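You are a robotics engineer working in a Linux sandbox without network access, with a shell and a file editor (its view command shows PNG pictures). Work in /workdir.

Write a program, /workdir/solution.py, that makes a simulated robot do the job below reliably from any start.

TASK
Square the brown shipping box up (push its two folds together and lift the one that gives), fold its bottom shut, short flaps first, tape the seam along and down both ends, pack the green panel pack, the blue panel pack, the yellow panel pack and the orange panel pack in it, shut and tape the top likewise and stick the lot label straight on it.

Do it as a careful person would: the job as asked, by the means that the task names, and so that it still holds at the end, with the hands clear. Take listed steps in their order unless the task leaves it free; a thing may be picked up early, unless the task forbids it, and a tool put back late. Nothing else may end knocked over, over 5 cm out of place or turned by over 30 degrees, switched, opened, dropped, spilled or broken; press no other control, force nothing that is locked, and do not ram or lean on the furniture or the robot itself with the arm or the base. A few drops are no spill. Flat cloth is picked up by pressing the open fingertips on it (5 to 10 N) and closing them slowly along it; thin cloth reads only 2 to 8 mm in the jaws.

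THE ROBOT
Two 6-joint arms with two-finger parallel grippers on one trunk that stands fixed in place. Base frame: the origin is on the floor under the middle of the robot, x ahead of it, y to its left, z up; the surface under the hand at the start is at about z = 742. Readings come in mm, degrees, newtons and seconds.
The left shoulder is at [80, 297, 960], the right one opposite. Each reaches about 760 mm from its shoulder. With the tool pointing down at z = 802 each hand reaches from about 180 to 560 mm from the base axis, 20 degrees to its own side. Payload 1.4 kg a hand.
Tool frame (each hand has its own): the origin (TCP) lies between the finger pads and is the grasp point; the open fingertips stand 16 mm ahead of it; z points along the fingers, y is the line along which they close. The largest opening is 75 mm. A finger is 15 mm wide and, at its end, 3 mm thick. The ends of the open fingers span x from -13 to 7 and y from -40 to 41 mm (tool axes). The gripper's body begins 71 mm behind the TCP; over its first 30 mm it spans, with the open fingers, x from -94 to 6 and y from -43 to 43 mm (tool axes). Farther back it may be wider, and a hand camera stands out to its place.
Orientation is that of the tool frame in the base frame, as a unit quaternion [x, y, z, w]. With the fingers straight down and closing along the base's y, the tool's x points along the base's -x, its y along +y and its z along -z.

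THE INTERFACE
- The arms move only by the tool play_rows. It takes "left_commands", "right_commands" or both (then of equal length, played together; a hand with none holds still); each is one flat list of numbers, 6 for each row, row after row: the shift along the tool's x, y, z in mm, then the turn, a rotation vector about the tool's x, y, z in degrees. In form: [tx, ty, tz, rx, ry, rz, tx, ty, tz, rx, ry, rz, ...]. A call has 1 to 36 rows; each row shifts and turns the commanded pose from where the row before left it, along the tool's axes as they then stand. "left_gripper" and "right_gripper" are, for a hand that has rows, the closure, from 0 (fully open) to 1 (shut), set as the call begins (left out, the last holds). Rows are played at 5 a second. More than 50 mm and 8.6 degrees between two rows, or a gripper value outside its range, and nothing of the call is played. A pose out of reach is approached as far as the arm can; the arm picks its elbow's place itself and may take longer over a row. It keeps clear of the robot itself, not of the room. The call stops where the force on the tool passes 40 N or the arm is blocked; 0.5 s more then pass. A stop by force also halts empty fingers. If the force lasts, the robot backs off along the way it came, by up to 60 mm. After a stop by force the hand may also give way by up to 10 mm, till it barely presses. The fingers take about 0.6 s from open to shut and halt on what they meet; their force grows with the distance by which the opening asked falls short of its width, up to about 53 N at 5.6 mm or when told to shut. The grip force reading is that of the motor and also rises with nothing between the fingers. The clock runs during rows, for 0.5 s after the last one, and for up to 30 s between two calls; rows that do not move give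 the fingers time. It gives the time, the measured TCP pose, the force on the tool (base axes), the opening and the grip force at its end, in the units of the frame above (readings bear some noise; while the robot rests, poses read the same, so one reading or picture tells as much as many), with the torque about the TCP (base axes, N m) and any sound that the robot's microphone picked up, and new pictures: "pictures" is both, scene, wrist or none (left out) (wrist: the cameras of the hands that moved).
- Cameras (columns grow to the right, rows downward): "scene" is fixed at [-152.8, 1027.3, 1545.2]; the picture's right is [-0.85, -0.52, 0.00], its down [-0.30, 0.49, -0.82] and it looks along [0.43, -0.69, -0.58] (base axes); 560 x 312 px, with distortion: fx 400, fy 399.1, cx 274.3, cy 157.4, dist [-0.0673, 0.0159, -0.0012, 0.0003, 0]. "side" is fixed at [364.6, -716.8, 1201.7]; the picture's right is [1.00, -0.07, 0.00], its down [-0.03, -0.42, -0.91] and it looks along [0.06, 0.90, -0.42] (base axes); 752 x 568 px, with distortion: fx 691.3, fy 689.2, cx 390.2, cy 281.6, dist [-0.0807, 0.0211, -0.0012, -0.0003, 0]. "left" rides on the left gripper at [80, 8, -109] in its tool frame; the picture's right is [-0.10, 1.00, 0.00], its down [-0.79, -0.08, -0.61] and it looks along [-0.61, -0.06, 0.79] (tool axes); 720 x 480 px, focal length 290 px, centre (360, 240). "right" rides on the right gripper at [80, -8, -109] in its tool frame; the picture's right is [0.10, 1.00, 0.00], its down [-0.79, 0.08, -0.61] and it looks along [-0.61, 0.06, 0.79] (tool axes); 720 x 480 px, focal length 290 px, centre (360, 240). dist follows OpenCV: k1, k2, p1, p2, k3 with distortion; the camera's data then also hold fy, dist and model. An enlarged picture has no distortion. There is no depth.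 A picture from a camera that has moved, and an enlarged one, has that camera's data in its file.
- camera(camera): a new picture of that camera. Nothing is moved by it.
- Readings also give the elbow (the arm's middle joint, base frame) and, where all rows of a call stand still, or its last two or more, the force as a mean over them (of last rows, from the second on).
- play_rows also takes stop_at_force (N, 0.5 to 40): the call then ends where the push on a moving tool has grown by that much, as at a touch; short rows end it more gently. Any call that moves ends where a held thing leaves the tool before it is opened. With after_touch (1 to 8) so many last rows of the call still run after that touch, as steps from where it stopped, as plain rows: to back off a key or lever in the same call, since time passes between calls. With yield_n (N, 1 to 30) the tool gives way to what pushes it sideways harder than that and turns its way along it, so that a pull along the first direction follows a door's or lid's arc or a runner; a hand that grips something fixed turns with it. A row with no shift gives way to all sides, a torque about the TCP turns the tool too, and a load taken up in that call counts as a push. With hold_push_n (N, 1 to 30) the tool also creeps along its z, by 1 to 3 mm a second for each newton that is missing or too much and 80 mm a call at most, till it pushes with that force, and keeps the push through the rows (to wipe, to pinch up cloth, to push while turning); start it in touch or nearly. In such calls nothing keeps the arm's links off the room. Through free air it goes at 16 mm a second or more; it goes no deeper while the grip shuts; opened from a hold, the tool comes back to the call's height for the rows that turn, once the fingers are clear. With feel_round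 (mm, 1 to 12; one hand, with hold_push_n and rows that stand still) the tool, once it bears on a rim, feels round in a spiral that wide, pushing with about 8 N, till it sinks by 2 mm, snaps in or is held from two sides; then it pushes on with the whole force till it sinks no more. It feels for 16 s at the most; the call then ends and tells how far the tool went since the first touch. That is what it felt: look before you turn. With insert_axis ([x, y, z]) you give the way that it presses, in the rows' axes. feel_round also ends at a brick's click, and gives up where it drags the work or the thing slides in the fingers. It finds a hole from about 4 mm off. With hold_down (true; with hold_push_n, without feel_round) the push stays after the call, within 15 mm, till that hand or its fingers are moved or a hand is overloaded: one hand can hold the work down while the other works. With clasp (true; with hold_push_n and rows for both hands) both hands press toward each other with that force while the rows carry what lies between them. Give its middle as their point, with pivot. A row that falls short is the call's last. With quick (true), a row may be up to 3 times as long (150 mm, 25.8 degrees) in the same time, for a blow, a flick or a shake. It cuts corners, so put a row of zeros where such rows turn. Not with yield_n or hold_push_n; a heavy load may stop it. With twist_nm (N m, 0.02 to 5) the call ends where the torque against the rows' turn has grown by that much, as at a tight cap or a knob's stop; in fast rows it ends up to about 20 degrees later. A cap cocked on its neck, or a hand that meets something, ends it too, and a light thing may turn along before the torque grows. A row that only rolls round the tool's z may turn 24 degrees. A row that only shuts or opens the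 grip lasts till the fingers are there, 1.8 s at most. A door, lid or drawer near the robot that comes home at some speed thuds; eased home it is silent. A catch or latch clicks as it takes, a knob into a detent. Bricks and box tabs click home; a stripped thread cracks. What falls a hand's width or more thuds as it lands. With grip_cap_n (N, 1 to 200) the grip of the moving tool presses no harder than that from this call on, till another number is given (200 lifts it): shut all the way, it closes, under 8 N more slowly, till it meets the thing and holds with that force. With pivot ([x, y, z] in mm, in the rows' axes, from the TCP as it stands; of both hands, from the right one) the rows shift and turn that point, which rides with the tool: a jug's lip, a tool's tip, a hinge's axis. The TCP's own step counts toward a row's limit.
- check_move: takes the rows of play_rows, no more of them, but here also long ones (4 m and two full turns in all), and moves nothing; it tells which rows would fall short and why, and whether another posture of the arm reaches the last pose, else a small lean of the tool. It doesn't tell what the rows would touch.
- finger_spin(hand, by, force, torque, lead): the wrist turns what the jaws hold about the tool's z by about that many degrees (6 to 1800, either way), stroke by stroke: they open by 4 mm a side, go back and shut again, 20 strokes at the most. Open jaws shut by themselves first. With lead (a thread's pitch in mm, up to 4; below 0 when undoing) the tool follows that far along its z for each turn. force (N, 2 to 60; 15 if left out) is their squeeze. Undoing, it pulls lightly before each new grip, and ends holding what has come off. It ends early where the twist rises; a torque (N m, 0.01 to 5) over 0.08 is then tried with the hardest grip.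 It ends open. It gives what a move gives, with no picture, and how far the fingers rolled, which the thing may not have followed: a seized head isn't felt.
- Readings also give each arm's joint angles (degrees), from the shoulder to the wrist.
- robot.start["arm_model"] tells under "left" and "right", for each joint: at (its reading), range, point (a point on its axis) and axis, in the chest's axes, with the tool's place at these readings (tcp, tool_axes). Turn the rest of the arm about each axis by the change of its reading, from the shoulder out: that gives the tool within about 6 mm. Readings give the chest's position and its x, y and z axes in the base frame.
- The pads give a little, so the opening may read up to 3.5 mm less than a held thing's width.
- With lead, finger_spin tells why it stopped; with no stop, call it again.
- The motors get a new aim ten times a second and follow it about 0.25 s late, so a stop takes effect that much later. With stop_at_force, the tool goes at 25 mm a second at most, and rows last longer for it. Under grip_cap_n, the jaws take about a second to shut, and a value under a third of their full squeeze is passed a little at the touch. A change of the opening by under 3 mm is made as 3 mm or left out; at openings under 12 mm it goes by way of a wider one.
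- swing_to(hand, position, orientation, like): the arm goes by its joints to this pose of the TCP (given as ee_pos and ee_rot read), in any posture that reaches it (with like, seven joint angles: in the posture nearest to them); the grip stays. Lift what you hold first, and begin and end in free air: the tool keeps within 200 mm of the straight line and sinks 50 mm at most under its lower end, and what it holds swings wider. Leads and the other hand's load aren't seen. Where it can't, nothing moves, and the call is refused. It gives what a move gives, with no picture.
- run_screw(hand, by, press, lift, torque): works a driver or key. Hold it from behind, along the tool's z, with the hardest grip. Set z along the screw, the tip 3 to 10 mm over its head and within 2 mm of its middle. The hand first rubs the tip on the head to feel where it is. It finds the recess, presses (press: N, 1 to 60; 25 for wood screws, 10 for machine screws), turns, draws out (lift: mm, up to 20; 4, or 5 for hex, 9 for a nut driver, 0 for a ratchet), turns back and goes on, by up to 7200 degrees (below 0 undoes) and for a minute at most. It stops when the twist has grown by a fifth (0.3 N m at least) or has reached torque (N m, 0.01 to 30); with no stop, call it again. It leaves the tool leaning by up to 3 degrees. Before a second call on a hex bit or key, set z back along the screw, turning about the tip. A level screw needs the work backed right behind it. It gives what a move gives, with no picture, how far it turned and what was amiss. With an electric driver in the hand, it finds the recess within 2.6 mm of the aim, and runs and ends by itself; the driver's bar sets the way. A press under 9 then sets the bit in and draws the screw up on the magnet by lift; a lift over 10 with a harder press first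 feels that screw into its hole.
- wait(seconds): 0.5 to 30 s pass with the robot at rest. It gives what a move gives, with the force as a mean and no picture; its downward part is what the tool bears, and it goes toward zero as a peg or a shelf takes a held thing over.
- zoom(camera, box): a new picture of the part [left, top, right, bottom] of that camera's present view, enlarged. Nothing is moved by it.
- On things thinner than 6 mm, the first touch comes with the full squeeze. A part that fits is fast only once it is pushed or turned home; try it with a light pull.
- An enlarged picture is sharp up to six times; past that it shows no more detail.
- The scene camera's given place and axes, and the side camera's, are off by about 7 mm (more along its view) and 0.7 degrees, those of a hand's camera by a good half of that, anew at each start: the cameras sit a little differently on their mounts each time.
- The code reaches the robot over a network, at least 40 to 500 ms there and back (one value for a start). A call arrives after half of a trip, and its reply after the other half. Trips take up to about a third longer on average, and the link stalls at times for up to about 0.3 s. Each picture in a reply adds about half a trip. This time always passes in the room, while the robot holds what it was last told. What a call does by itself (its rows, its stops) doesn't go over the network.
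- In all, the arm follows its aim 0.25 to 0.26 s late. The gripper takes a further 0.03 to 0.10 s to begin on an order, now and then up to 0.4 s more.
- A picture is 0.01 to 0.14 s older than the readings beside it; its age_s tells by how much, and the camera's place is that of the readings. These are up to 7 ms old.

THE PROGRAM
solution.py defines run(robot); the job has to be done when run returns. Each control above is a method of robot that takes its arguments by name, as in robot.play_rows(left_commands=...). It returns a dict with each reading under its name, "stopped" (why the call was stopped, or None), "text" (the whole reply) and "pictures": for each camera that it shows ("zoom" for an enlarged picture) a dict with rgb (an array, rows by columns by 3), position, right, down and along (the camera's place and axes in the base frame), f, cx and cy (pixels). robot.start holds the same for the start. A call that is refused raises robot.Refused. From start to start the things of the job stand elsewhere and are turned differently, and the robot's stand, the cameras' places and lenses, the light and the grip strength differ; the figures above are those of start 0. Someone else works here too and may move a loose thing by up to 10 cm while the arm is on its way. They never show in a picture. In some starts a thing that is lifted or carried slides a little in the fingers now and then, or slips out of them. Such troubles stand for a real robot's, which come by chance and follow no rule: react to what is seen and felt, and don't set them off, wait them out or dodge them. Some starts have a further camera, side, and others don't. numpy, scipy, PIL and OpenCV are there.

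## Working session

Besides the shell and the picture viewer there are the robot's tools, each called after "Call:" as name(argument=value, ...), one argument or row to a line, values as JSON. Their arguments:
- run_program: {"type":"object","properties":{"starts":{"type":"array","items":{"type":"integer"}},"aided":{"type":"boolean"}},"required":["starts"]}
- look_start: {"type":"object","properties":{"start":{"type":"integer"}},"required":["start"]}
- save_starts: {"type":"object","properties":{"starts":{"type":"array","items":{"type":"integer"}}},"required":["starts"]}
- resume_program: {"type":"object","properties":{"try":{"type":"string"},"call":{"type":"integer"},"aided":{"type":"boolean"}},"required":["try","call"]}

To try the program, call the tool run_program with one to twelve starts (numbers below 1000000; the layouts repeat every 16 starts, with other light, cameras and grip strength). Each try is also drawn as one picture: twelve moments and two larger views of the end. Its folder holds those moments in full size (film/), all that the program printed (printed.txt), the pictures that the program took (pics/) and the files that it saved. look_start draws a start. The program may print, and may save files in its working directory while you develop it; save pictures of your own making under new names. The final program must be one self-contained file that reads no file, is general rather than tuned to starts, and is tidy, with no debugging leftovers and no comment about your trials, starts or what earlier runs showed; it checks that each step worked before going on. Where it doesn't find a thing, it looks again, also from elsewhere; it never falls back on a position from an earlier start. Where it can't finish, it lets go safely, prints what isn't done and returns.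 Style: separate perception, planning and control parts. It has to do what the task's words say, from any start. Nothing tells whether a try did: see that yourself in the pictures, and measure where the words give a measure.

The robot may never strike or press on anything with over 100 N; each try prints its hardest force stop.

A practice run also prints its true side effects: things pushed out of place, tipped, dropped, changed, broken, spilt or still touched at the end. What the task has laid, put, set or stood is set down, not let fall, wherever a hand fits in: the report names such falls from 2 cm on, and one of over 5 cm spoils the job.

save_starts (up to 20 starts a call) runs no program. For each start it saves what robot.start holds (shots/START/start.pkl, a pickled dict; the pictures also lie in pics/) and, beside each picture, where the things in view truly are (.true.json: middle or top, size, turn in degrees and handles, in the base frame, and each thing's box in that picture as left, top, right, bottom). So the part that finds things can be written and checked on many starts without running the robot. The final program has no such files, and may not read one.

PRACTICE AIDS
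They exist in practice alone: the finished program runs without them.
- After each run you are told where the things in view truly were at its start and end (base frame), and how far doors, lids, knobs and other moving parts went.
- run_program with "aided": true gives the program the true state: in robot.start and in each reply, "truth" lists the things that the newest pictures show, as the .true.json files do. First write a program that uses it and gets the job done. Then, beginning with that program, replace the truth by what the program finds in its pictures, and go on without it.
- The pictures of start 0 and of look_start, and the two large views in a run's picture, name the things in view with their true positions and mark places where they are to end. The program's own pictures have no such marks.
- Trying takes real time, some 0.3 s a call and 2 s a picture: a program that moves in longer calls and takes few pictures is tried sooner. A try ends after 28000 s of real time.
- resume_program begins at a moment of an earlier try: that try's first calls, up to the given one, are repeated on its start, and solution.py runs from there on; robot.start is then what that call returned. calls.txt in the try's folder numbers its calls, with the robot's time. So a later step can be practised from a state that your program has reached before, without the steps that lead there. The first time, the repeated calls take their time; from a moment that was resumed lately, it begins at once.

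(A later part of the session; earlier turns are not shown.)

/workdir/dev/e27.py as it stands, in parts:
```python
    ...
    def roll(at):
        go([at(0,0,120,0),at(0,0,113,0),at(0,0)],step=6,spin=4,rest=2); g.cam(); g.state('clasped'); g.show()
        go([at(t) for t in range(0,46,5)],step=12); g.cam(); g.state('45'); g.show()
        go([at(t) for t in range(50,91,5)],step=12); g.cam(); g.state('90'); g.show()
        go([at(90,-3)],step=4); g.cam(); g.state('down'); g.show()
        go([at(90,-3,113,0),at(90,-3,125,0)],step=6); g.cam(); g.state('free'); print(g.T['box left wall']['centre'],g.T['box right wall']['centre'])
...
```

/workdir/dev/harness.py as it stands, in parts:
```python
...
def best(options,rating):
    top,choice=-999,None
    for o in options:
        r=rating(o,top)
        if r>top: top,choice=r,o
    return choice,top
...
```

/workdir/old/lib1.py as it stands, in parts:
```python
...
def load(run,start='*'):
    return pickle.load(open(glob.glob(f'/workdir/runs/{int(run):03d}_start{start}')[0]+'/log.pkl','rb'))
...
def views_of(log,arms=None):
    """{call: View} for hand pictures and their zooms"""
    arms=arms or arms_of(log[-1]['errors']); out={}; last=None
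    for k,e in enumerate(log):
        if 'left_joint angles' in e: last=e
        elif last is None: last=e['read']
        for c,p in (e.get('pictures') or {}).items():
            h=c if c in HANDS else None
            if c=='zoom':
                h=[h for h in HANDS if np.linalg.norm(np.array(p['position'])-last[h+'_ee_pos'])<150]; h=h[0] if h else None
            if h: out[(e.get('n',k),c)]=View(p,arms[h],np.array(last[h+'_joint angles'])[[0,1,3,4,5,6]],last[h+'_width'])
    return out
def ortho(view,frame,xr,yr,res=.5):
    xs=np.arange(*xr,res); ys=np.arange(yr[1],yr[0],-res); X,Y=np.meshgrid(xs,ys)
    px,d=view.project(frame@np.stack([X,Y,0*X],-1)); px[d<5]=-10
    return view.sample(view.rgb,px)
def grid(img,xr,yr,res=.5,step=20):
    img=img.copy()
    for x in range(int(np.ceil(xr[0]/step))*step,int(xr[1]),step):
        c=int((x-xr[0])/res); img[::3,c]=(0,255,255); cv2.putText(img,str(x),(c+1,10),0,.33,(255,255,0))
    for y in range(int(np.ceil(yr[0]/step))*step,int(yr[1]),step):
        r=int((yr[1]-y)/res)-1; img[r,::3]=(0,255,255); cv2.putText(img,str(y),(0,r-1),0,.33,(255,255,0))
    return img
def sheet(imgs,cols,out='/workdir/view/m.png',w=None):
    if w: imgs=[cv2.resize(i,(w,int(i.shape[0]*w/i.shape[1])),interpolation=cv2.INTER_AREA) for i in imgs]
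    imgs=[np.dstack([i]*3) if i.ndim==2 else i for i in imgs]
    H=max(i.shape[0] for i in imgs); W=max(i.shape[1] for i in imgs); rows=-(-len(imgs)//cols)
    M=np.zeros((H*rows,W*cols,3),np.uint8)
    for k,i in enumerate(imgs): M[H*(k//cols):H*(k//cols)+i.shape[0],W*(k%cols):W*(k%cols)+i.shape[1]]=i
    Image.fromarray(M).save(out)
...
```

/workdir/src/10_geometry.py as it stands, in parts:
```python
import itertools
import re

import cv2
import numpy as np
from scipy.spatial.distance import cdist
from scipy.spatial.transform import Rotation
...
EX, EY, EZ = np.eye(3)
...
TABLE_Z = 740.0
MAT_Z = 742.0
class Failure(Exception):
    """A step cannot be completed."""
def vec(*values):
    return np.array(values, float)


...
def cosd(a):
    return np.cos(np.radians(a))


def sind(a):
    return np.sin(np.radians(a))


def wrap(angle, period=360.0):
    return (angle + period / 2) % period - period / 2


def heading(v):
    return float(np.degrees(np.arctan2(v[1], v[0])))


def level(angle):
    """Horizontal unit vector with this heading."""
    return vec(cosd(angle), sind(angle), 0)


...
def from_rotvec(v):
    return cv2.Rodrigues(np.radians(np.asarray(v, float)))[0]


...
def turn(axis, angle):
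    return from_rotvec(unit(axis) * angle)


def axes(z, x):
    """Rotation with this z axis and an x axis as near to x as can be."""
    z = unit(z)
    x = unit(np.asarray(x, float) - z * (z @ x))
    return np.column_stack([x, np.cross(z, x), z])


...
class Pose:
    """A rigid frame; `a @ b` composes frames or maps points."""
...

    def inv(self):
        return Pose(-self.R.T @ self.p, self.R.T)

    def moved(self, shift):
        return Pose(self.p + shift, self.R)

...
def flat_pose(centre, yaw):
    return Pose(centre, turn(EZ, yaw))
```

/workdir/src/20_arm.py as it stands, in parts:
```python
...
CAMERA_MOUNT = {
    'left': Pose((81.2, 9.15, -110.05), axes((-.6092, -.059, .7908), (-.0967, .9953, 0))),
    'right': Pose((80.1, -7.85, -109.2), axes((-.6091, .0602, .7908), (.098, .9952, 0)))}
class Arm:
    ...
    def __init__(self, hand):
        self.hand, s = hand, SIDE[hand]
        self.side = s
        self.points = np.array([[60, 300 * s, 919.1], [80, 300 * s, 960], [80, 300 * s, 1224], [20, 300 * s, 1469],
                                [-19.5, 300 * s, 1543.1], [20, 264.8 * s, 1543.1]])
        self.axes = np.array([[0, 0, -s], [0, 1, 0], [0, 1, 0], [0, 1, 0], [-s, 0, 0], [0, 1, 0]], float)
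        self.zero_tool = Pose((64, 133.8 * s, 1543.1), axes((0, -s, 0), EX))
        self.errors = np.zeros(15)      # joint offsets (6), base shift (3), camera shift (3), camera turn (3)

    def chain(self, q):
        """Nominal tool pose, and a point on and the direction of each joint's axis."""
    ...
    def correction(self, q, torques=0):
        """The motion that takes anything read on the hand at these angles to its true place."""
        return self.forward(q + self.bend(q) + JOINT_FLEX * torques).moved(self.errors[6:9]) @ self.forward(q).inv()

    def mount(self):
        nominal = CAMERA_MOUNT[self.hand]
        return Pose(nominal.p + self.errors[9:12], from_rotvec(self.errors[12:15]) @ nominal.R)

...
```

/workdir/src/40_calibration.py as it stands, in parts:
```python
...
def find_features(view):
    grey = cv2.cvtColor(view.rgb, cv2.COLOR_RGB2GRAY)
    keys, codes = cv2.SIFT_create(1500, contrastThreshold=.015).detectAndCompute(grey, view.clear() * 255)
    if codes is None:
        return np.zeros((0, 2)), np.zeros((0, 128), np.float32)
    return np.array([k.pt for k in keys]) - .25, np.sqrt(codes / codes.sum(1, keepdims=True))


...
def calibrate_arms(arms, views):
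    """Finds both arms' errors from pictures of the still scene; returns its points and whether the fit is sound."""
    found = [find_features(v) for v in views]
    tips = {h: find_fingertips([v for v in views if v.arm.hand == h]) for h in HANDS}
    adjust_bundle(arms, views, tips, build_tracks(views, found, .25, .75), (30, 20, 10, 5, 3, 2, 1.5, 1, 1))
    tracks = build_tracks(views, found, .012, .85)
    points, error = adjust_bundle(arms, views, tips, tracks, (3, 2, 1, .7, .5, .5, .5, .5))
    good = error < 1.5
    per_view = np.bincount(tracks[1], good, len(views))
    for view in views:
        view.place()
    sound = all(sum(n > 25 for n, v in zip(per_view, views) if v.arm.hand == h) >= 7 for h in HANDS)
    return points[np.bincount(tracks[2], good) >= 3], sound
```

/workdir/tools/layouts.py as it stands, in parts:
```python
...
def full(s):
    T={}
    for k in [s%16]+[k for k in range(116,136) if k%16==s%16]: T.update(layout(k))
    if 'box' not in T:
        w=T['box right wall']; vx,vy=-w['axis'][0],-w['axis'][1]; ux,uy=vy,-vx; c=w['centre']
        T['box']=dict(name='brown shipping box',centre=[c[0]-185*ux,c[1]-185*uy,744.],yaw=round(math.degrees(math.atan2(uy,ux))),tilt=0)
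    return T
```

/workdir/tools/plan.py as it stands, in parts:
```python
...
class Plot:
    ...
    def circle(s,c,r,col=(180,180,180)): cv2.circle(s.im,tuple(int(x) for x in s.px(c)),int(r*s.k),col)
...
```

View /workdir/view/m.png

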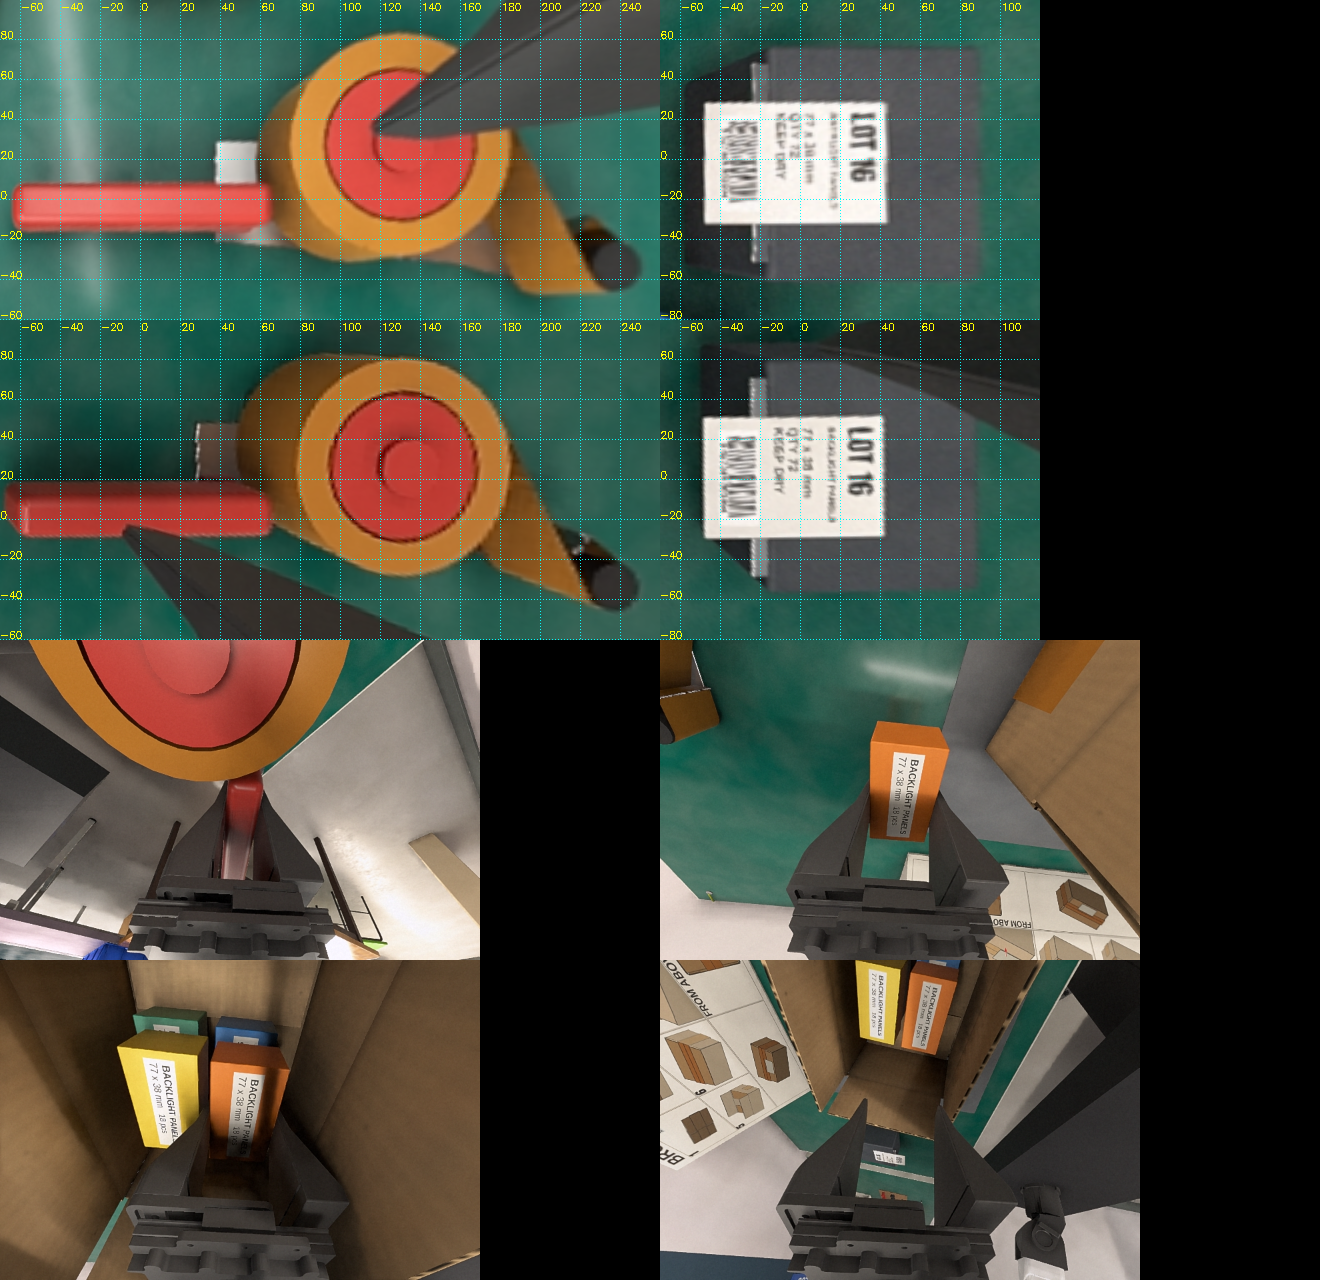

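```bash
cd /workdir && cat > src/25_things.py <<'E'
# ======================================================================================
# The things of the job
# ======================================================================================

# The flat or lying box has its frame on the mat under the middle of the lower long wall, the standing box in the
# middle of its upper rim; x runs along the long walls to the robot's right.
HALF_LENGTH, HALF_WIDTH, WALL, FLAP, BOARD = 113.0, 78.0, 101.0, 76.0, 3.5
LONG_WALL, SHORT_WALL, HALF_SLEEVE = 220.0, 150.0, WALL / 2 + FLAP
PACK_COLOURS = ('green', 'blue', 'yellow', 'orange')
PACK_SIZES = ((82, 46, 40), (82, 40, 46), (46, 40, 82))      # as it lies, fallen on its side, standing on end
LABEL_SIZE, LABEL_Z = (60, 90, 0), 815.0      # the label's y runs from its free end into the feeder
GUN_Z = 769.0       # the gun's frame lies in the middle of its handle, with x toward its nose
GUN_HUB, GUN_ROLLER = vec(131, 26, 0), vec(231, -32, 0)
CARD_LEAN, CARD_WIDTH, CARD_HEIGHT = 31.0, 420.0, 330.0


def cuboid(size, centre=(0, 0, 0)):
    return np.array(list(itertools.product((-.5, .5), repeat=3))) * size + centre


def disc(radius, centre):
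    return np.array([radius * level(a) for a in range(0, 360, 20)]) + centre


class Block:
    """A box-shaped obstacle."""

    def __init__(self, pose, size, centre=(0, 0, 0)):
        self.pose, self.half = pose @ Pose(centre), np.asarray(size, float) / 2

    def corners(self):
        return self.pose @ cuboid(2 * self.half)


class Shape:
    """How a thing looks: `layers(*joints)` gives its convex parts, as arrays of corners, for each colour."""

    def __init__(self, layers, joints=(), spreads=()):
        self.layers = layers if callable(layers) else lambda: layers
        self.joints, self.spreads = np.array(joints, float), np.array(spreads, float)


def sleeve_shape(angle, spread=0):
    """The box lying on a long wall, its end walls raised by this angle."""
    def layers(a):
        rise = SHORT_WALL * vec(cosd(a), 0, sind(a))
        wall = cuboid((LONG_WALL + BOARD * sind(a), 2 * HALF_SLEEVE, BOARD), (0, 0, BOARD / 2))
        return {'card': [np.vstack([wall, wall + rise + EZ * BOARD])]}
    return Shape(layers, [angle], [spread])


def box_shape(depth, short=0, long=0, spread=25):
    """The standing box; its joints are its shear and the angles of the left, right, near and far flaps."""
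    def layers(shear, *angles):
        parts = [cuboid((LONG_WALL + BOARD, SHORT_WALL + 2 * BOARD, depth), (0, 0, -depth / 2))]
        for inward, a in zip((EX, -EX, EY, -EY), angles):
            width, hinge = (SHORT_WALL, -inward * LONG_WALL / 2 - EZ * 4) if inward[0] else (LONG_WALL, -inward * 76.5)
            frame = Pose(hinge, axes(EZ * cosd(a) + inward * sind(a), np.cross(EZ, inward)))
            parts.append(frame @ cuboid((width - 6, BOARD, FLAP), (0, 0, FLAP / 2)))
        return {'card': [p + np.outer(p[:, 1], (sind(shear), cosd(shear) - 1, 0)) for p in parts]}
    return Shape(layers, [0, short, short, long, long], [4] + [spread] * 4)


def pack_shape(colour, size):
    """A pack about the middle of its top; the green one stands out from the table by that face alone."""
    length, width, height = size
    layers = {colour: [cuboid((length, width, 0)) if colour == 'green' else cuboid(size, (0, 0, -height / 2))]}
    if size == PACK_SIZES[0]:
        layers['white'] = [cuboid((73, 19, 0))]
    return Shape(layers)


GUN_SHAPE = Shape({'red': [np.vstack([cuboid((127, 21, 22)), cuboid((120, 14, 30))]), disc(37, GUN_HUB + EZ * 26)]})
LABEL_SHAPE = Shape({'white': [cuboid(LABEL_SIZE)]})


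E
python3 - <<'E'
import re
p='/workdir/src/60_clearance.py'; s=open(p).read()
s=re.sub(r'class Block:.*?\n\n\nFURN','FURN',s,flags=re.S); open(p,'w').write(s)
p='/workdir/src/20_arm.py'; s=open(p).read()
s=s.replace("camera turn (3)\n","camera turn (3)\n        self.grey = vec(55, 55, 55)     # how its camera shows its own grey gripper\n"); open(p,'w').write(s)
E
cat > src/30_view.py <<'E'
# ======================================================================================
# Perception: pictures
# ======================================================================================


class View:
    """A hand camera's picture, placed where that camera truly was; `screens` are spheres that may hide the scene."""

    def __init__(self, picture, arm, q, opening, torques=0, screens=()):
        self.rgb, self.arm, self.q, self.opening, self.torques = picture['rgb'], arm, q, opening, torques
        self.f, self.centre = picture['f'], vec(picture['cx'], picture['cy']) - .5
        self.read = Pose(picture['position'], axes(picture['along'], picture['right']))
        self.screens, self.outlines = screens, {}
        self.place()

    def place(self):
        """Applies the arm's present calibration."""
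        self.tool = self.arm.correction(self.q, self.torques) @ self.read @ CAMERA_MOUNT[self.arm.hand].inv()
        self.pose = self.tool @ self.arm.mount()

    def project(self, points):
        """Pixels and depths of points."""
        d = (np.asarray(points, float) - self.pose.p) @ self.pose.R
        return self.centre + self.f * d[..., :2] / np.maximum(d[..., 2:], 1), d[..., 2]

    def rays(self, pixels):
        xy = (np.asarray(pixels, float) - self.centre) / self.f
        d = np.concatenate([xy, np.ones_like(xy[..., :1])], -1) @ self.pose.R.T
        return d / np.linalg.norm(d, axis=-1, keepdims=True)

    def sample(self, image, points):
        """An image's values at the places where these points show; 0 outside the picture."""
        pixels, depths = self.project(points)
        return map_coordinates(image, np.moveaxis(pixels, -1, 0)[::-1], np.float32, order=1) * (depths > 20)

    @cached_property
    def clear(self):
        """Mask of the pixels that the robot itself does not cover."""
        mask = np.ones(self.rgb.shape[:2], np.uint8)
        finger = np.array([(11, -2, 19), (11, 7, 19), (-14, -2, 19), (-14, 7, 19),
                           (-94, -2, -66), (9, -2, -66), (9, 26, -66), (-94, 26, -66)]) + EY * self.opening / 2
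        for part in (finger, finger * (1, -1, 1), cuboid((106, 104, 65), (-43, 0, -92.5))):
            pixels = self.project(self.tool @ part)[0]
            cv2.fillConvexPoly(mask, cv2.convexHull(np.clip(pixels, -9000, 9000).astype(np.int32)), 0)
        for *centre, radius in self.screens:
            pixel, depth = self.project(centre)
            if depth > radius:
                size = self.f * (radius + 6) * np.linalg.norm(centre - self.pose.p) / depth ** 2
                cv2.circle(mask, (int(pixel[0]), int(pixel[1])), int(size), 0, -1)
        return mask

    @cached_property
    def tints(self):
        """Logarithms of red over green, of green over blue, and of green over the gripper's grey."""
        light = np.log(cv2.GaussianBlur(self.rgb, (3, 3), .6) / self.arm.grey + .07).astype(np.float32)
        return light[..., 0] - light[..., 1], light[..., 1] - light[..., 2], light[..., 1]

    @cached_property
    def masks(self):
        """The pixels of each colour."""
        a, b, light = self.tints
        table = (a < -.22) & (b > -.02) & (b < .4)
        neutral = (np.abs(a) < .14) & (np.abs(b) < .15)
        masks = {'table': table, 'grey': neutral & (light < 1.05), 'white': neutral & (light >= 1.05),
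                 'green': table & (light > np.median(light[table]) + .17) if table.any() else table,
                 'card': (a > .07) & (a < .34) & (b > .17) & (b < .56), 'red': (a > .55) & (b < .4),
                 'orange': (a > .28) & (a < .85) & (b >= .5), 'yellow': (a > -.2) & (a <= .28) & (b >= .56),
                 'blue': (a < -.3) & (b < -.17), 'dark': (light < -.9) | neutral & (light < 0)}
        masks = {name: mask.astype(np.uint8) for name, mask in masks.items()}
        masks['card'] = cv2.morphologyEx(masks['card'], cv2.MORPH_CLOSE, np.ones((3, 3)))
        labels = cv2.morphologyEx(masks['white'], cv2.MORPH_CLOSE, np.ones((3, 3)))
        cv2.drawContours(masks['white'], cv2.findContours(labels, cv2.RETR_EXTERNAL, cv2.CHAIN_APPROX_NONE)[0], -1, 1, -1)
        return {name: cv2.medianBlur(mask, 3) for name, mask in masks.items()}

    def known(self, colour):
        """Mask of the pixels that tell whether a thing of this colour is there, and not behind another."""
        hiding = ('red', 'orange', 'yellow', 'blue') if colour == 'card' else ('card',) if colour in PACK_COLOURS else ()
        hidden = sum((self.masks[name] for name in hiding), np.zeros_like(self.clear))
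        return self.clear * (cv2.dilate(cv2.erode(hidden, np.ones((3, 3))), np.ones((7, 7))) == 0)

    def outline(self, colour):
        """Each pixel's distance outside this colour's outline, and the mask of the pixels that count."""
        if colour not in self.outlines:
            mask, known = self.masks[colour], self.known(colour)
            outside, inside = (np.minimum(cv2.distanceTransform(1 - side * known, cv2.DIST_L2, 5), 500) for side in (mask, 1 - mask))
            distance = cv2.GaussianBlur(outside - inside + mask - np.float32(.5), (3, 3), .8)
            self.outlines[colour] = distance, cv2.erode(known, np.ones((7, 7)), borderValue=0)
        return self.outlines[colour]


E
sed -i 's/view.clear() \* 255/view.clear * 255/' src/40_calibration.py
python3 - <<'E'
p='/workdir/src/40_calibration.py'; s=open(p).read()
s=s.replace("""    found = [find_features(v) for v in views]
""","""    found = [find_features(v) for v in views]
    for arm in arms.values():
        arm.grey = np.mean([v.rgb[400:450, 200:500].mean((0, 1)) for v in views if v.arm is arm], 0)
""")
open(p,'w').write(s)
E
cat > src/45_fitting.py <<'E'
# ======================================================================================
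# Perception: fitting shapes to coloured outlines
# ======================================================================================

ON_TABLE = vec(60, 60, 1.5, 0, 0, 30)       # how far a thing may have shifted and turned, in its own axes
OUTLINE_TOLERANCE = 3.0


class Sighting:
    """A fitted pose and joints, the share and length of the outline that agree with them, and their uncertainty."""

    def __init__(self, pose, joints, share, length, doubt):
        self.pose, self.joints, self.share, self.length, self.doubt = pose, joints, share, length, doubt

    def sound(self, share=.6, doubt=3.0):
        return self.share >= share and self.doubt <= doubt


def outline_samples(view, parts, known):
    """Points on the visible outline of a union of convex parts: their weights on the corners, and the mm that each stands for."""
    pixels, depths = view.project(np.vstack(parts))
    starts = np.cumsum([0] + [len(part) for part in parts])
    hulls = [start + cv2.convexHull(pixels[start:end].astype(np.float32), returnPoints=False)[:, 0]
             for start, end in zip(starts, starts[1:]) if depths[start:end].min() > 10]
    covered = np.zeros_like(known)
    weights, lengths = [np.zeros((0, len(pixels)))], []
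    for hull in hulls:
        cv2.fillConvexPoly(covered, np.round(np.clip(pixels[hull], -9000, 9000)).astype(np.int32), 1)
        for i, j in zip(hull, np.roll(hull, 1)):
            length = np.linalg.norm(pixels[i] - pixels[j]) * np.sqrt(depths[i] * depths[j]) / view.f
            count = int(np.clip(length / 7, 1, 16))
            part = (np.arange(count) + .5) / count
            weights.append(np.zeros((count, len(pixels))))
            weights[-1][:, i], weights[-1][:, j] = part, 1 - part
            lengths += [length / count] * count
    weights = np.vstack(weights)
    seen = view.sample(known * (1 - cv2.erode(covered, np.ones((5, 5)))), weights @ np.vstack(parts)) > .9
    return weights[seen], np.array(lengths)[seen]


def fit_shape(shape, views, guess, spread=ON_TABLE, scales=(25, 15, 8, 5, 3, 2, 1.5, 1.5)):
    """Moves a shape from a guessed pose until its outlines lie on those in the views."""
    spreads = np.r_[spread, shape.spreads]
    basis = np.diag(spreads)[spreads > 0]

    def placed(state):
        change = state @ basis
        pose, joints = guess @ Pose(change[:3], from_rotvec(change[3:6])), shape.joints + change[6:]
        return pose, joints, {colour: [pose @ part for part in parts] for colour, parts in shape.layers(*joints).items()}

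    state, probe = np.zeros(len(basis)), np.diag(.4 / spreads[spreads > 0])
    for scale in scales:
        variants = [placed(state + change)[2] for change in np.vstack([0 * state, probe])]
        misses, lengths = [], []
        for colour, parts in variants[0].items():
            corners = np.array([np.vstack(variant[colour]) for variant in variants])
            for view in views:
                distance, known = view.outline(colour)
                weights, length = outline_samples(view, parts, known)
                misses.append(view.sample(distance, weights @ corners) * view.project(weights @ corners[0])[1] / view.f)
                lengths.append(length)
        misses, lengths = np.hstack(misses), np.concatenate(lengths)
        slopes = (misses[1:] - misses[0]) / np.diag(probe)[:, None]
        weighted = slopes * lengths / 30 / (1 + (misses[0] / scale) ** 2) ** 2 / (scale / 1.5) ** 2
        covariance = np.linalg.inv(weighted @ slopes.T + np.eye(len(state)))
        state = state - covariance @ (weighted @ misses[0] + state)
    agreeing = lengths @ (np.abs(misses[0]) < OUTLINE_TOLERANCE)
    doubt = np.sqrt(np.diag(basis.T @ covariance @ basis)[:6].max())
    return Sighting(*placed(state)[:2], agreeing / max(lengths.sum(), 1), agreeing, doubt)


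class Chart:
    """A top view of the table's reachable part, as a grid of cells."""

    CELL, ORIGIN, CELLS = 4.0, vec(80, -900), (200, 450)

    @classmethod
    def points(cls, z):
        cells = np.moveaxis(np.indices(cls.CELLS), 0, -1)
        return np.dstack([cls.ORIGIN + cls.CELL * cells, np.full(cls.CELLS, z)])

    @classmethod
    def votes(cls, views, colour, z):
        """For each cell at this height, from -1 to 1, how far the views agree that it has this colour."""
        points = cls.points(z)
        total, count = 0, .3
        for view in views:
            known = view.known(colour)
            total += view.sample(known * (2 * view.masks[colour].astype(np.float32) - 1), points)
            count += view.sample(known, points)
        return total / count


def likely_poses(shape, views, z, yaws, count=3):
    """The places on the table where a shape's top view matches the colours best."""
    layers = shape.layers(*shape.joints)
    reach = int(max(np.linalg.norm(np.vstack(parts)[:, :2], axis=1).max() for parts in layers.values()) / Chart.CELL) + 5
    scores = np.zeros((len(yaws),) + Chart.CELLS, np.float32)
    for colour, parts in layers.items():
        votes = Chart.votes(views, colour, z + parts[0][:, 2].max())
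        for score, yaw in zip(scores, yaws):
            inside = np.zeros((2 * reach + 1,) * 2, np.float32)
            for part in parts:
                cells = (flat_pose((0, 0, 0), yaw) @ part)[:, 1::-1] / Chart.CELL + reach
                cv2.fillConvexPoly(inside, cv2.convexHull(np.round(cells).astype(np.int32)), 1)
            rim = cv2.dilate(inside, np.ones((7, 7))) - inside
            score += cv2.filter2D(votes, -1, inside / inside.sum() - rim / rim.sum(), borderType=cv2.BORDER_CONSTANT)
    poses = []
    for _ in range(count):
        k, i, j = np.unravel_index(scores.argmax(), scores.shape)
        poses.append(flat_pose((*(Chart.ORIGIN + Chart.CELL * vec(i, j)), z), yaws[k]))
        scores[:, max(i - 6, 0):i + 7, max(j - 6, 0):j + 7] = -9
    return poses


def best_sighting(sightings):
    return max(sightings, key=lambda s: s.share * min(1, 3 / s.doubt) * s.length ** .2)


def search_shape(shape, views, z, yaws):
    """Finds a shape anywhere on the table."""
    return best_sighting([fit_shape(shape, views, pose) for pose in likely_poses(shape, views, z, yaws)])


E
cat > tools/lib.py <<'E'
# offline helpers: exec the src modules, load logs, build Views
import glob,pickle,sys,os,json,time
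for _f in sorted(glob.glob('/workdir/src/*.py')): exec(compile(open(_f).read(),_f,'exec'))
np.set_printoptions(precision=1, suppress=True, linewidth=200)
E
sed -n '/^from PIL/,$p' old/lib1.py >> tools/lib.py
python3 - <<'E'
p='/workdir/tools/lib.py'; s=open(p).read()
s=s.replace("return view.sample(view.rgb,px)","return cv2.remap(view.rgb,px.astype(np.float32),None,cv2.INTER_LINEAR)")
s=s.replace("    return out\ndef ortho","    for a in arms.values():\n        g=[v.rgb[400:450,200:500].mean((0,1)) for (n,c),v in out.items() if v.arm is a and c!='zoom']\n        if g: a.grey=np.mean(g,0)\n    return out\ndef ortho")
s+='''def draw(view,shape,s,img=None,col=(255,0,255)):
    img=view.rgb.copy() if img is None else img
    for parts in shape.layers(*s.joints).values():
        for p in parts:
            px,d=view.project(s.pose@p)
            if d.min()>10: cv2.polylines(img,[cv2.convexHull(np.round(px*8).astype(np.int32))],True,col,1,cv2.LINE_AA,3)
    return img
MC=dict(table=(0,70,40),grey=(110,110,110),green=(0,255,0),card=(200,160,110),red=(255,0,0),orange=(255,128,0),yellow=(255,255,0),blue=(0,80,255),white=(255,255,255))
def classes(v):
    im=np.zeros_like(v.rgb)
    for k,c in MC.items(): im[v.masks[k]>0]=c
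    im[v.clear==0]//=3; return im
'''
open(p,'w').write(s)
p='/workdir/src/10_geometry.py'; s=open(p).read()
s=s.replace("import re\n","import re\nfrom functools import cached_property\n").replace("from scipy.spatial.distance","from scipy.ndimage import map_coordinates\nfrom scipy.spatial.distance")
s=s.replace('''    def inv(self):''','''    @property
    def yaw(self):
        return heading(self.R[:, 0])

    def inv(self):''')
open(p,'w').write(s)
E
cat > /tmp/a.py <<'E'
exec(open('/workdir/tools/lib.py').read())
def cmp(n,s,c,yaw,per):
    return f'{n} {(s.pose.p-c)@s.pose.R} {wrap(s.pose.yaw-yaw,per):.1f} s{s.share:.2f} d{s.doubt:.1f}'
for st in range(17,25):
    log=load(60,st); V=views_of(log); T=log[-1]['truth']; vs=list(V.values())[-8:]; t0=time.time(); o=[]
    s=search_shape(sleeve_shape(2),vs,MAT_Z,range(-135,-44,5)); o.append(cmp('flat',s,vec(*T['box']['centre'][:2],742),T['box']['yaw'],360))
    for c in PACK_COLOURS:
        t=T[c+' panel pack']; s=search_shape(pack_shape(c,PACK_SIZES[0]),vs,780,range(0,180,10)); o.append(cmp(c[0],s,vec(*t['centre'])+EZ*20,t['yaw'],180))
    t=T['red tape gun']; s=search_shape(GUN_SHAPE,vs,GUN_Z,range(0,360,6)); o.append(cmp('gun',s,t['handles'][0],t['yaw'],360))
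    t=T['lot label']; s=search_shape(LABEL_SHAPE,vs,LABEL_Z,range(-180,0,10)); o.append(cmp('lab',s,t['centre'],t['yaw'],360))
    print(st,round(time.time()-t0,1),' | '.join(o))
sheet([classes(v) for v in vs[:2]+vs[-2:]],2,w=600)
E
python3 /tmp/a.py
```

```text
17 2.6 flat [ 1.1 -3.7 -1.8] -0.1 s0.92 d0.3 | g [-0.4  1.9  0.3] -0.6 s0.97 d0.6 | b [ 2.   1.4 -1. ] 0.5 s0.99 d0.5 | y [-0.1  4.4  0.2] -0.4 s0.93 d0.9 | o [ 3.2  0.7 -0.5] 0.0 s0.97 d0.6 | gun [-5.2 -1.3  0.4] 1.6 s0.87 d0.4 | lab [ 1.2 -2.6 -0.3] 0.1 s1.00 d0.6
18 2.4 flat [-1.2 -3.6 -2.1] 0.7 s0.85 d0.3 | g [ 2.5  3.9 -1.3] -0.4 s0.84 d0.6 | b [ 1.4  3.2 -2.3] 1.3 s0.84 d0.5 | y [-0.1 -1.3 -1.9] 1.8 s0.97 d0.7 | o [ 2.1  2.4 -3.1] 0.1 s0.93 d0.6 | gun [ 0.5 -0.3 -3. ] 1.9 s0.89 d0.5 | lab [-1.3 -2.9 -0. ] -0.4 s0.95 d0.8
19 2.3 flat [-1.5 -4.9 -1.4] -0.0 s0.82 d0.3 | g [-3.6 -0.2  0.7] 0.6 s0.99 d0.7 | b [ 4.2  3.2 -0. ] 0.4 s1.00 d1.7 | y [  34.4 -241.5   -2.1] 4.6 s0.40 d0.9 | o [ 0.5  6.  -1.2] 0.7 s0.90 d0.6 | gun [-5.9 -0.6 -0.9] 0.7 s0.92 d0.9 | lab [ 0.9 -2.5  0.3] -0.2 s0.99 d0.6
20 2.3 flat [ 0.7 -5.5 -3.4] 0.7 s0.86 d0.4 | g [3.8 0.8 0.4] -0.0 s1.00 d0.9 | b [1.  3.5 0.6] 0.3 s1.00 d0.6 | y [-1.6  0.1 -1.9] 0.3 s0.98 d0.7 | o [ 1.8 -0.5 -4. ] -0.8 s0.90 d0.5 | gun [-4.   1.3 -1.6] 2.2 s0.72 d0.8 | lab [-0.3 -2.2 -1.4] -0.0 s0.98 d0.6
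21 2.4 flat [-2.5 -1.1 -4.5] 0.6 s0.90 d0.3 | g [ 2.   3.3 -1.1] 0.6 s0.99 d0.6 | b [ 2.3 -1.2 -3.2] 0.5 s0.97 d0.6 | y [ 3.5  0.2 -1.7] -0.9 s0.94 d0.5 | o [-1.9  3.4 -1.4] -0.2 s0.90 d0.6 | gun [-4.   3.7 -0.5] 1.5 s0.81 d0.5 | lab [-2.6 -0.3 -1.9] 0.0 s0.99 d0.6
22 2.4 flat [ 0.1 -5.4 -0.1] 0.0 s0.88 d0.3 | g [-1.1  0.9 -3.9] -0.3 s0.95 d0.6 | b [ 1.7  0.  -2.2] -0.6 s0.99 d0.5 | y [-3.6  1.8  0.5] 0.7 s0.98 d0.6 | o [-2.7  4.  -1.7] -1.2 s0.97 d0.7 | gun [-6.2 -1.3 -0.6] 1.4 s0.75 d0.6 | lab [-1.  -3.2 -2.9] -0.7 s0.95 d0.7
23 2.3 flat [ 0.  -3.6 -1.9] -0.3 s0.92 d0.3 | g [ 0.6  2.  -1.5] 0.0 s1.00 d0.5 | b [ 2.9  0.2 -2.8] -0.1 s0.93 d0.5 | y [-2.   0.8 -0.5] 1.0 s0.98 d0.7 | o [-0.5  0.9 -3.3] -0.7 s0.91 d0.5 | gun [-3.5 -1.6  0.7] 1.5 s0.72 d0.8 | lab [ 0.  -2.3 -1.9] 0.5 s0.99 d0.5
24 2.3 flat [-0.5 -2.6 -1.7] -0.4 s0.90 d0.3 | g [ 1.2  2.2 -0.7] -0.3 s1.00 d1.0 | b [-1.1  0.2 -1.3] -0.3 s0.94 d0.5 | y [-3.5  0.6 -0.2] -0.8 s0.93 d1.2 | o [-3.4  1.2 -0.7] 1.1 s0.96 d0.7 | gun [-6.6 -1.8  0.5] 1.3 s0.89 d0.6 | lab [ 0.9 -0.6 -0.8] -0.5 s0.99 d0.6
```

```bash
cd /workdir && cat > src/47_scene.py <<'E'
# ======================================================================================
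# Perception: the table and what lies on it
# ======================================================================================

SURVEY_POSTURES = [[-15, -8, 103, 85, 90, -15], [-15, 10, 87, 70, 88, -10], [35, 16, 80, 82, 90, 22], [40, -6, 103, 84, 90, 40]]


def find_card(points):
    """The leaning instruction card, as the plane that most of the scene points above the table lie on."""
    points = points[(points[:, 2] > TABLE_Z + 20) & (points[:, 2] < TABLE_Z + 300) & (np.abs(points[:, 1]) < 600)]
    most, card = 0, None
    for yaw in range(-35, 36):
        R = turn(EZ, yaw) @ turn(EY, CARD_LEAN)
        depth, across, _ = (points @ R).T
        near = np.abs(depth - np.arange(-100, 500, 3)[:, None]) < 5
        on = near[near.sum(1).argmax()]
        if on.sum() > most:
            middle = R @ vec(depth[on].mean(), np.percentile(across[on], (2, 98)).mean(), 0)
            most, card = on.sum(), Pose(middle + R[:, 2] * (TABLE_Z - middle[2]) / R[2, 2], R)
    if most < 30:
        raise Failure('the instruction card is not found')
    return Block(card, (60, CARD_WIDTH + 30, CARD_HEIGHT), (28, 0, CARD_HEIGHT / 2))


def find_table(views):
    """The outline of the table top, as a convex polygon."""
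    green = cv2.morphologyEx((Chart.votes(views, 'table', TABLE_Z) > .2).astype(np.uint8), cv2.MORPH_OPEN, np.ones((3, 3)))
    count, labels = cv2.connectedComponents(green)
    pieces = [Chart.points(0)[labels == k][:, :2] for k in range(1, count)]
    pieces = [piece for piece in pieces if len(piece) > 100 and np.abs(piece[:, 1]).min() < 500]
    if not pieces:
        raise Failure('the table is not found')
    return cv2.convexHull(np.vstack(pieces).astype(np.float32))[:, 0]


E
cat > /tmp/a.py <<'E'
exec(open('/workdir/tools/lib.py').read())
ims=[];G=[]
S=Shape(lambda x,y,z,r,l,w:{'red':[np.vstack([cuboid((l,w,22)),cuboid((l-7,w-7,30))]),disc(r,vec(x,y,z))]},[131,26,26,37,127,21],[5,5,3,3,5,3])
for st in range(17,25):
    log=load(60,st); V=views_of(log); T=log[-1]['truth']; vs=list(V.values())[-8:]
    t=T['red tape gun']; s=fit_shape(S,list(V.values())[2:],flat_pose(t['handles'][0],t['yaw'])); print(s.joints,(s.pose.p-t['handles'][0])@s.pose.R,round(s.pose.yaw-t['yaw'],1),round(s.share,2))
    if st in(17,18,22,24): G.append(grid(ortho(vs[2 if st<24 else 0],s.pose.moved(EZ*26),(160,280),(-70,10),.35),(160,280),(-70,10),.35,10))
    P=Chart.points(740); W=[v.sample(v.clear,P) for v in vs]
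    st_=np.array([np.dstack([v.sample(v.rgb[...,c],P) for c in range(3)]) for v in vs]); st_[np.array(W)<.9]=np.nan
    im=np.nan_to_num(np.nanmedian(st_,0)).astype(np.uint8)
    tab=find_table(vs); cv2.polylines(im,[((tab-Chart.ORIGIN)/4)[:,::-1].astype(np.int32)],True,(255,0,255))
    ims.append(cv2.resize(im[::-1,::-1],None,fx=1.5,fy=1.5))
sheet(ims+[np.hstack(G[:2]),np.hstack(G[2:])],2)
E
python3 /tmp/a.py 2>&1 | grep -v -i 'nan'
```

```text
[124.6  27.1  23.5  36.3 127.3  20.5] [ 1.  -0.6  1.3] 0.6 0.91
[124.   27.1  23.7  35.9 127.5  21.1] [ 7.1  0.7 -1.9] 1.1 0.9
[123.1  27.2  26.4  36.1 124.8  22.5] [ 2.5 -0.4 -1.9] 0.3 0.78
[126.4  22.7  21.3  35.6 125.9  19.4] [ 3.   1.3 -1. ] 1.8 0.82
[124.4  26.2  22.6  35.9 126.4  20.7] [ 3.3  4.1 -0.1] 0.2 0.87
[125.7  26.6  22.3  35.5 125.2  19.3] [-1.6 -0.5  1.7] 0.4 0.83
[124.2  28.1  24.2  35.8 125.   21.4] [ 2.2 -0.1  0.9] -0.5 0.85
[123.6  28.4  25.5  36.8 125.2  21.4] [ 0.4 -0.4 -0.7] -0.2 0.8
```

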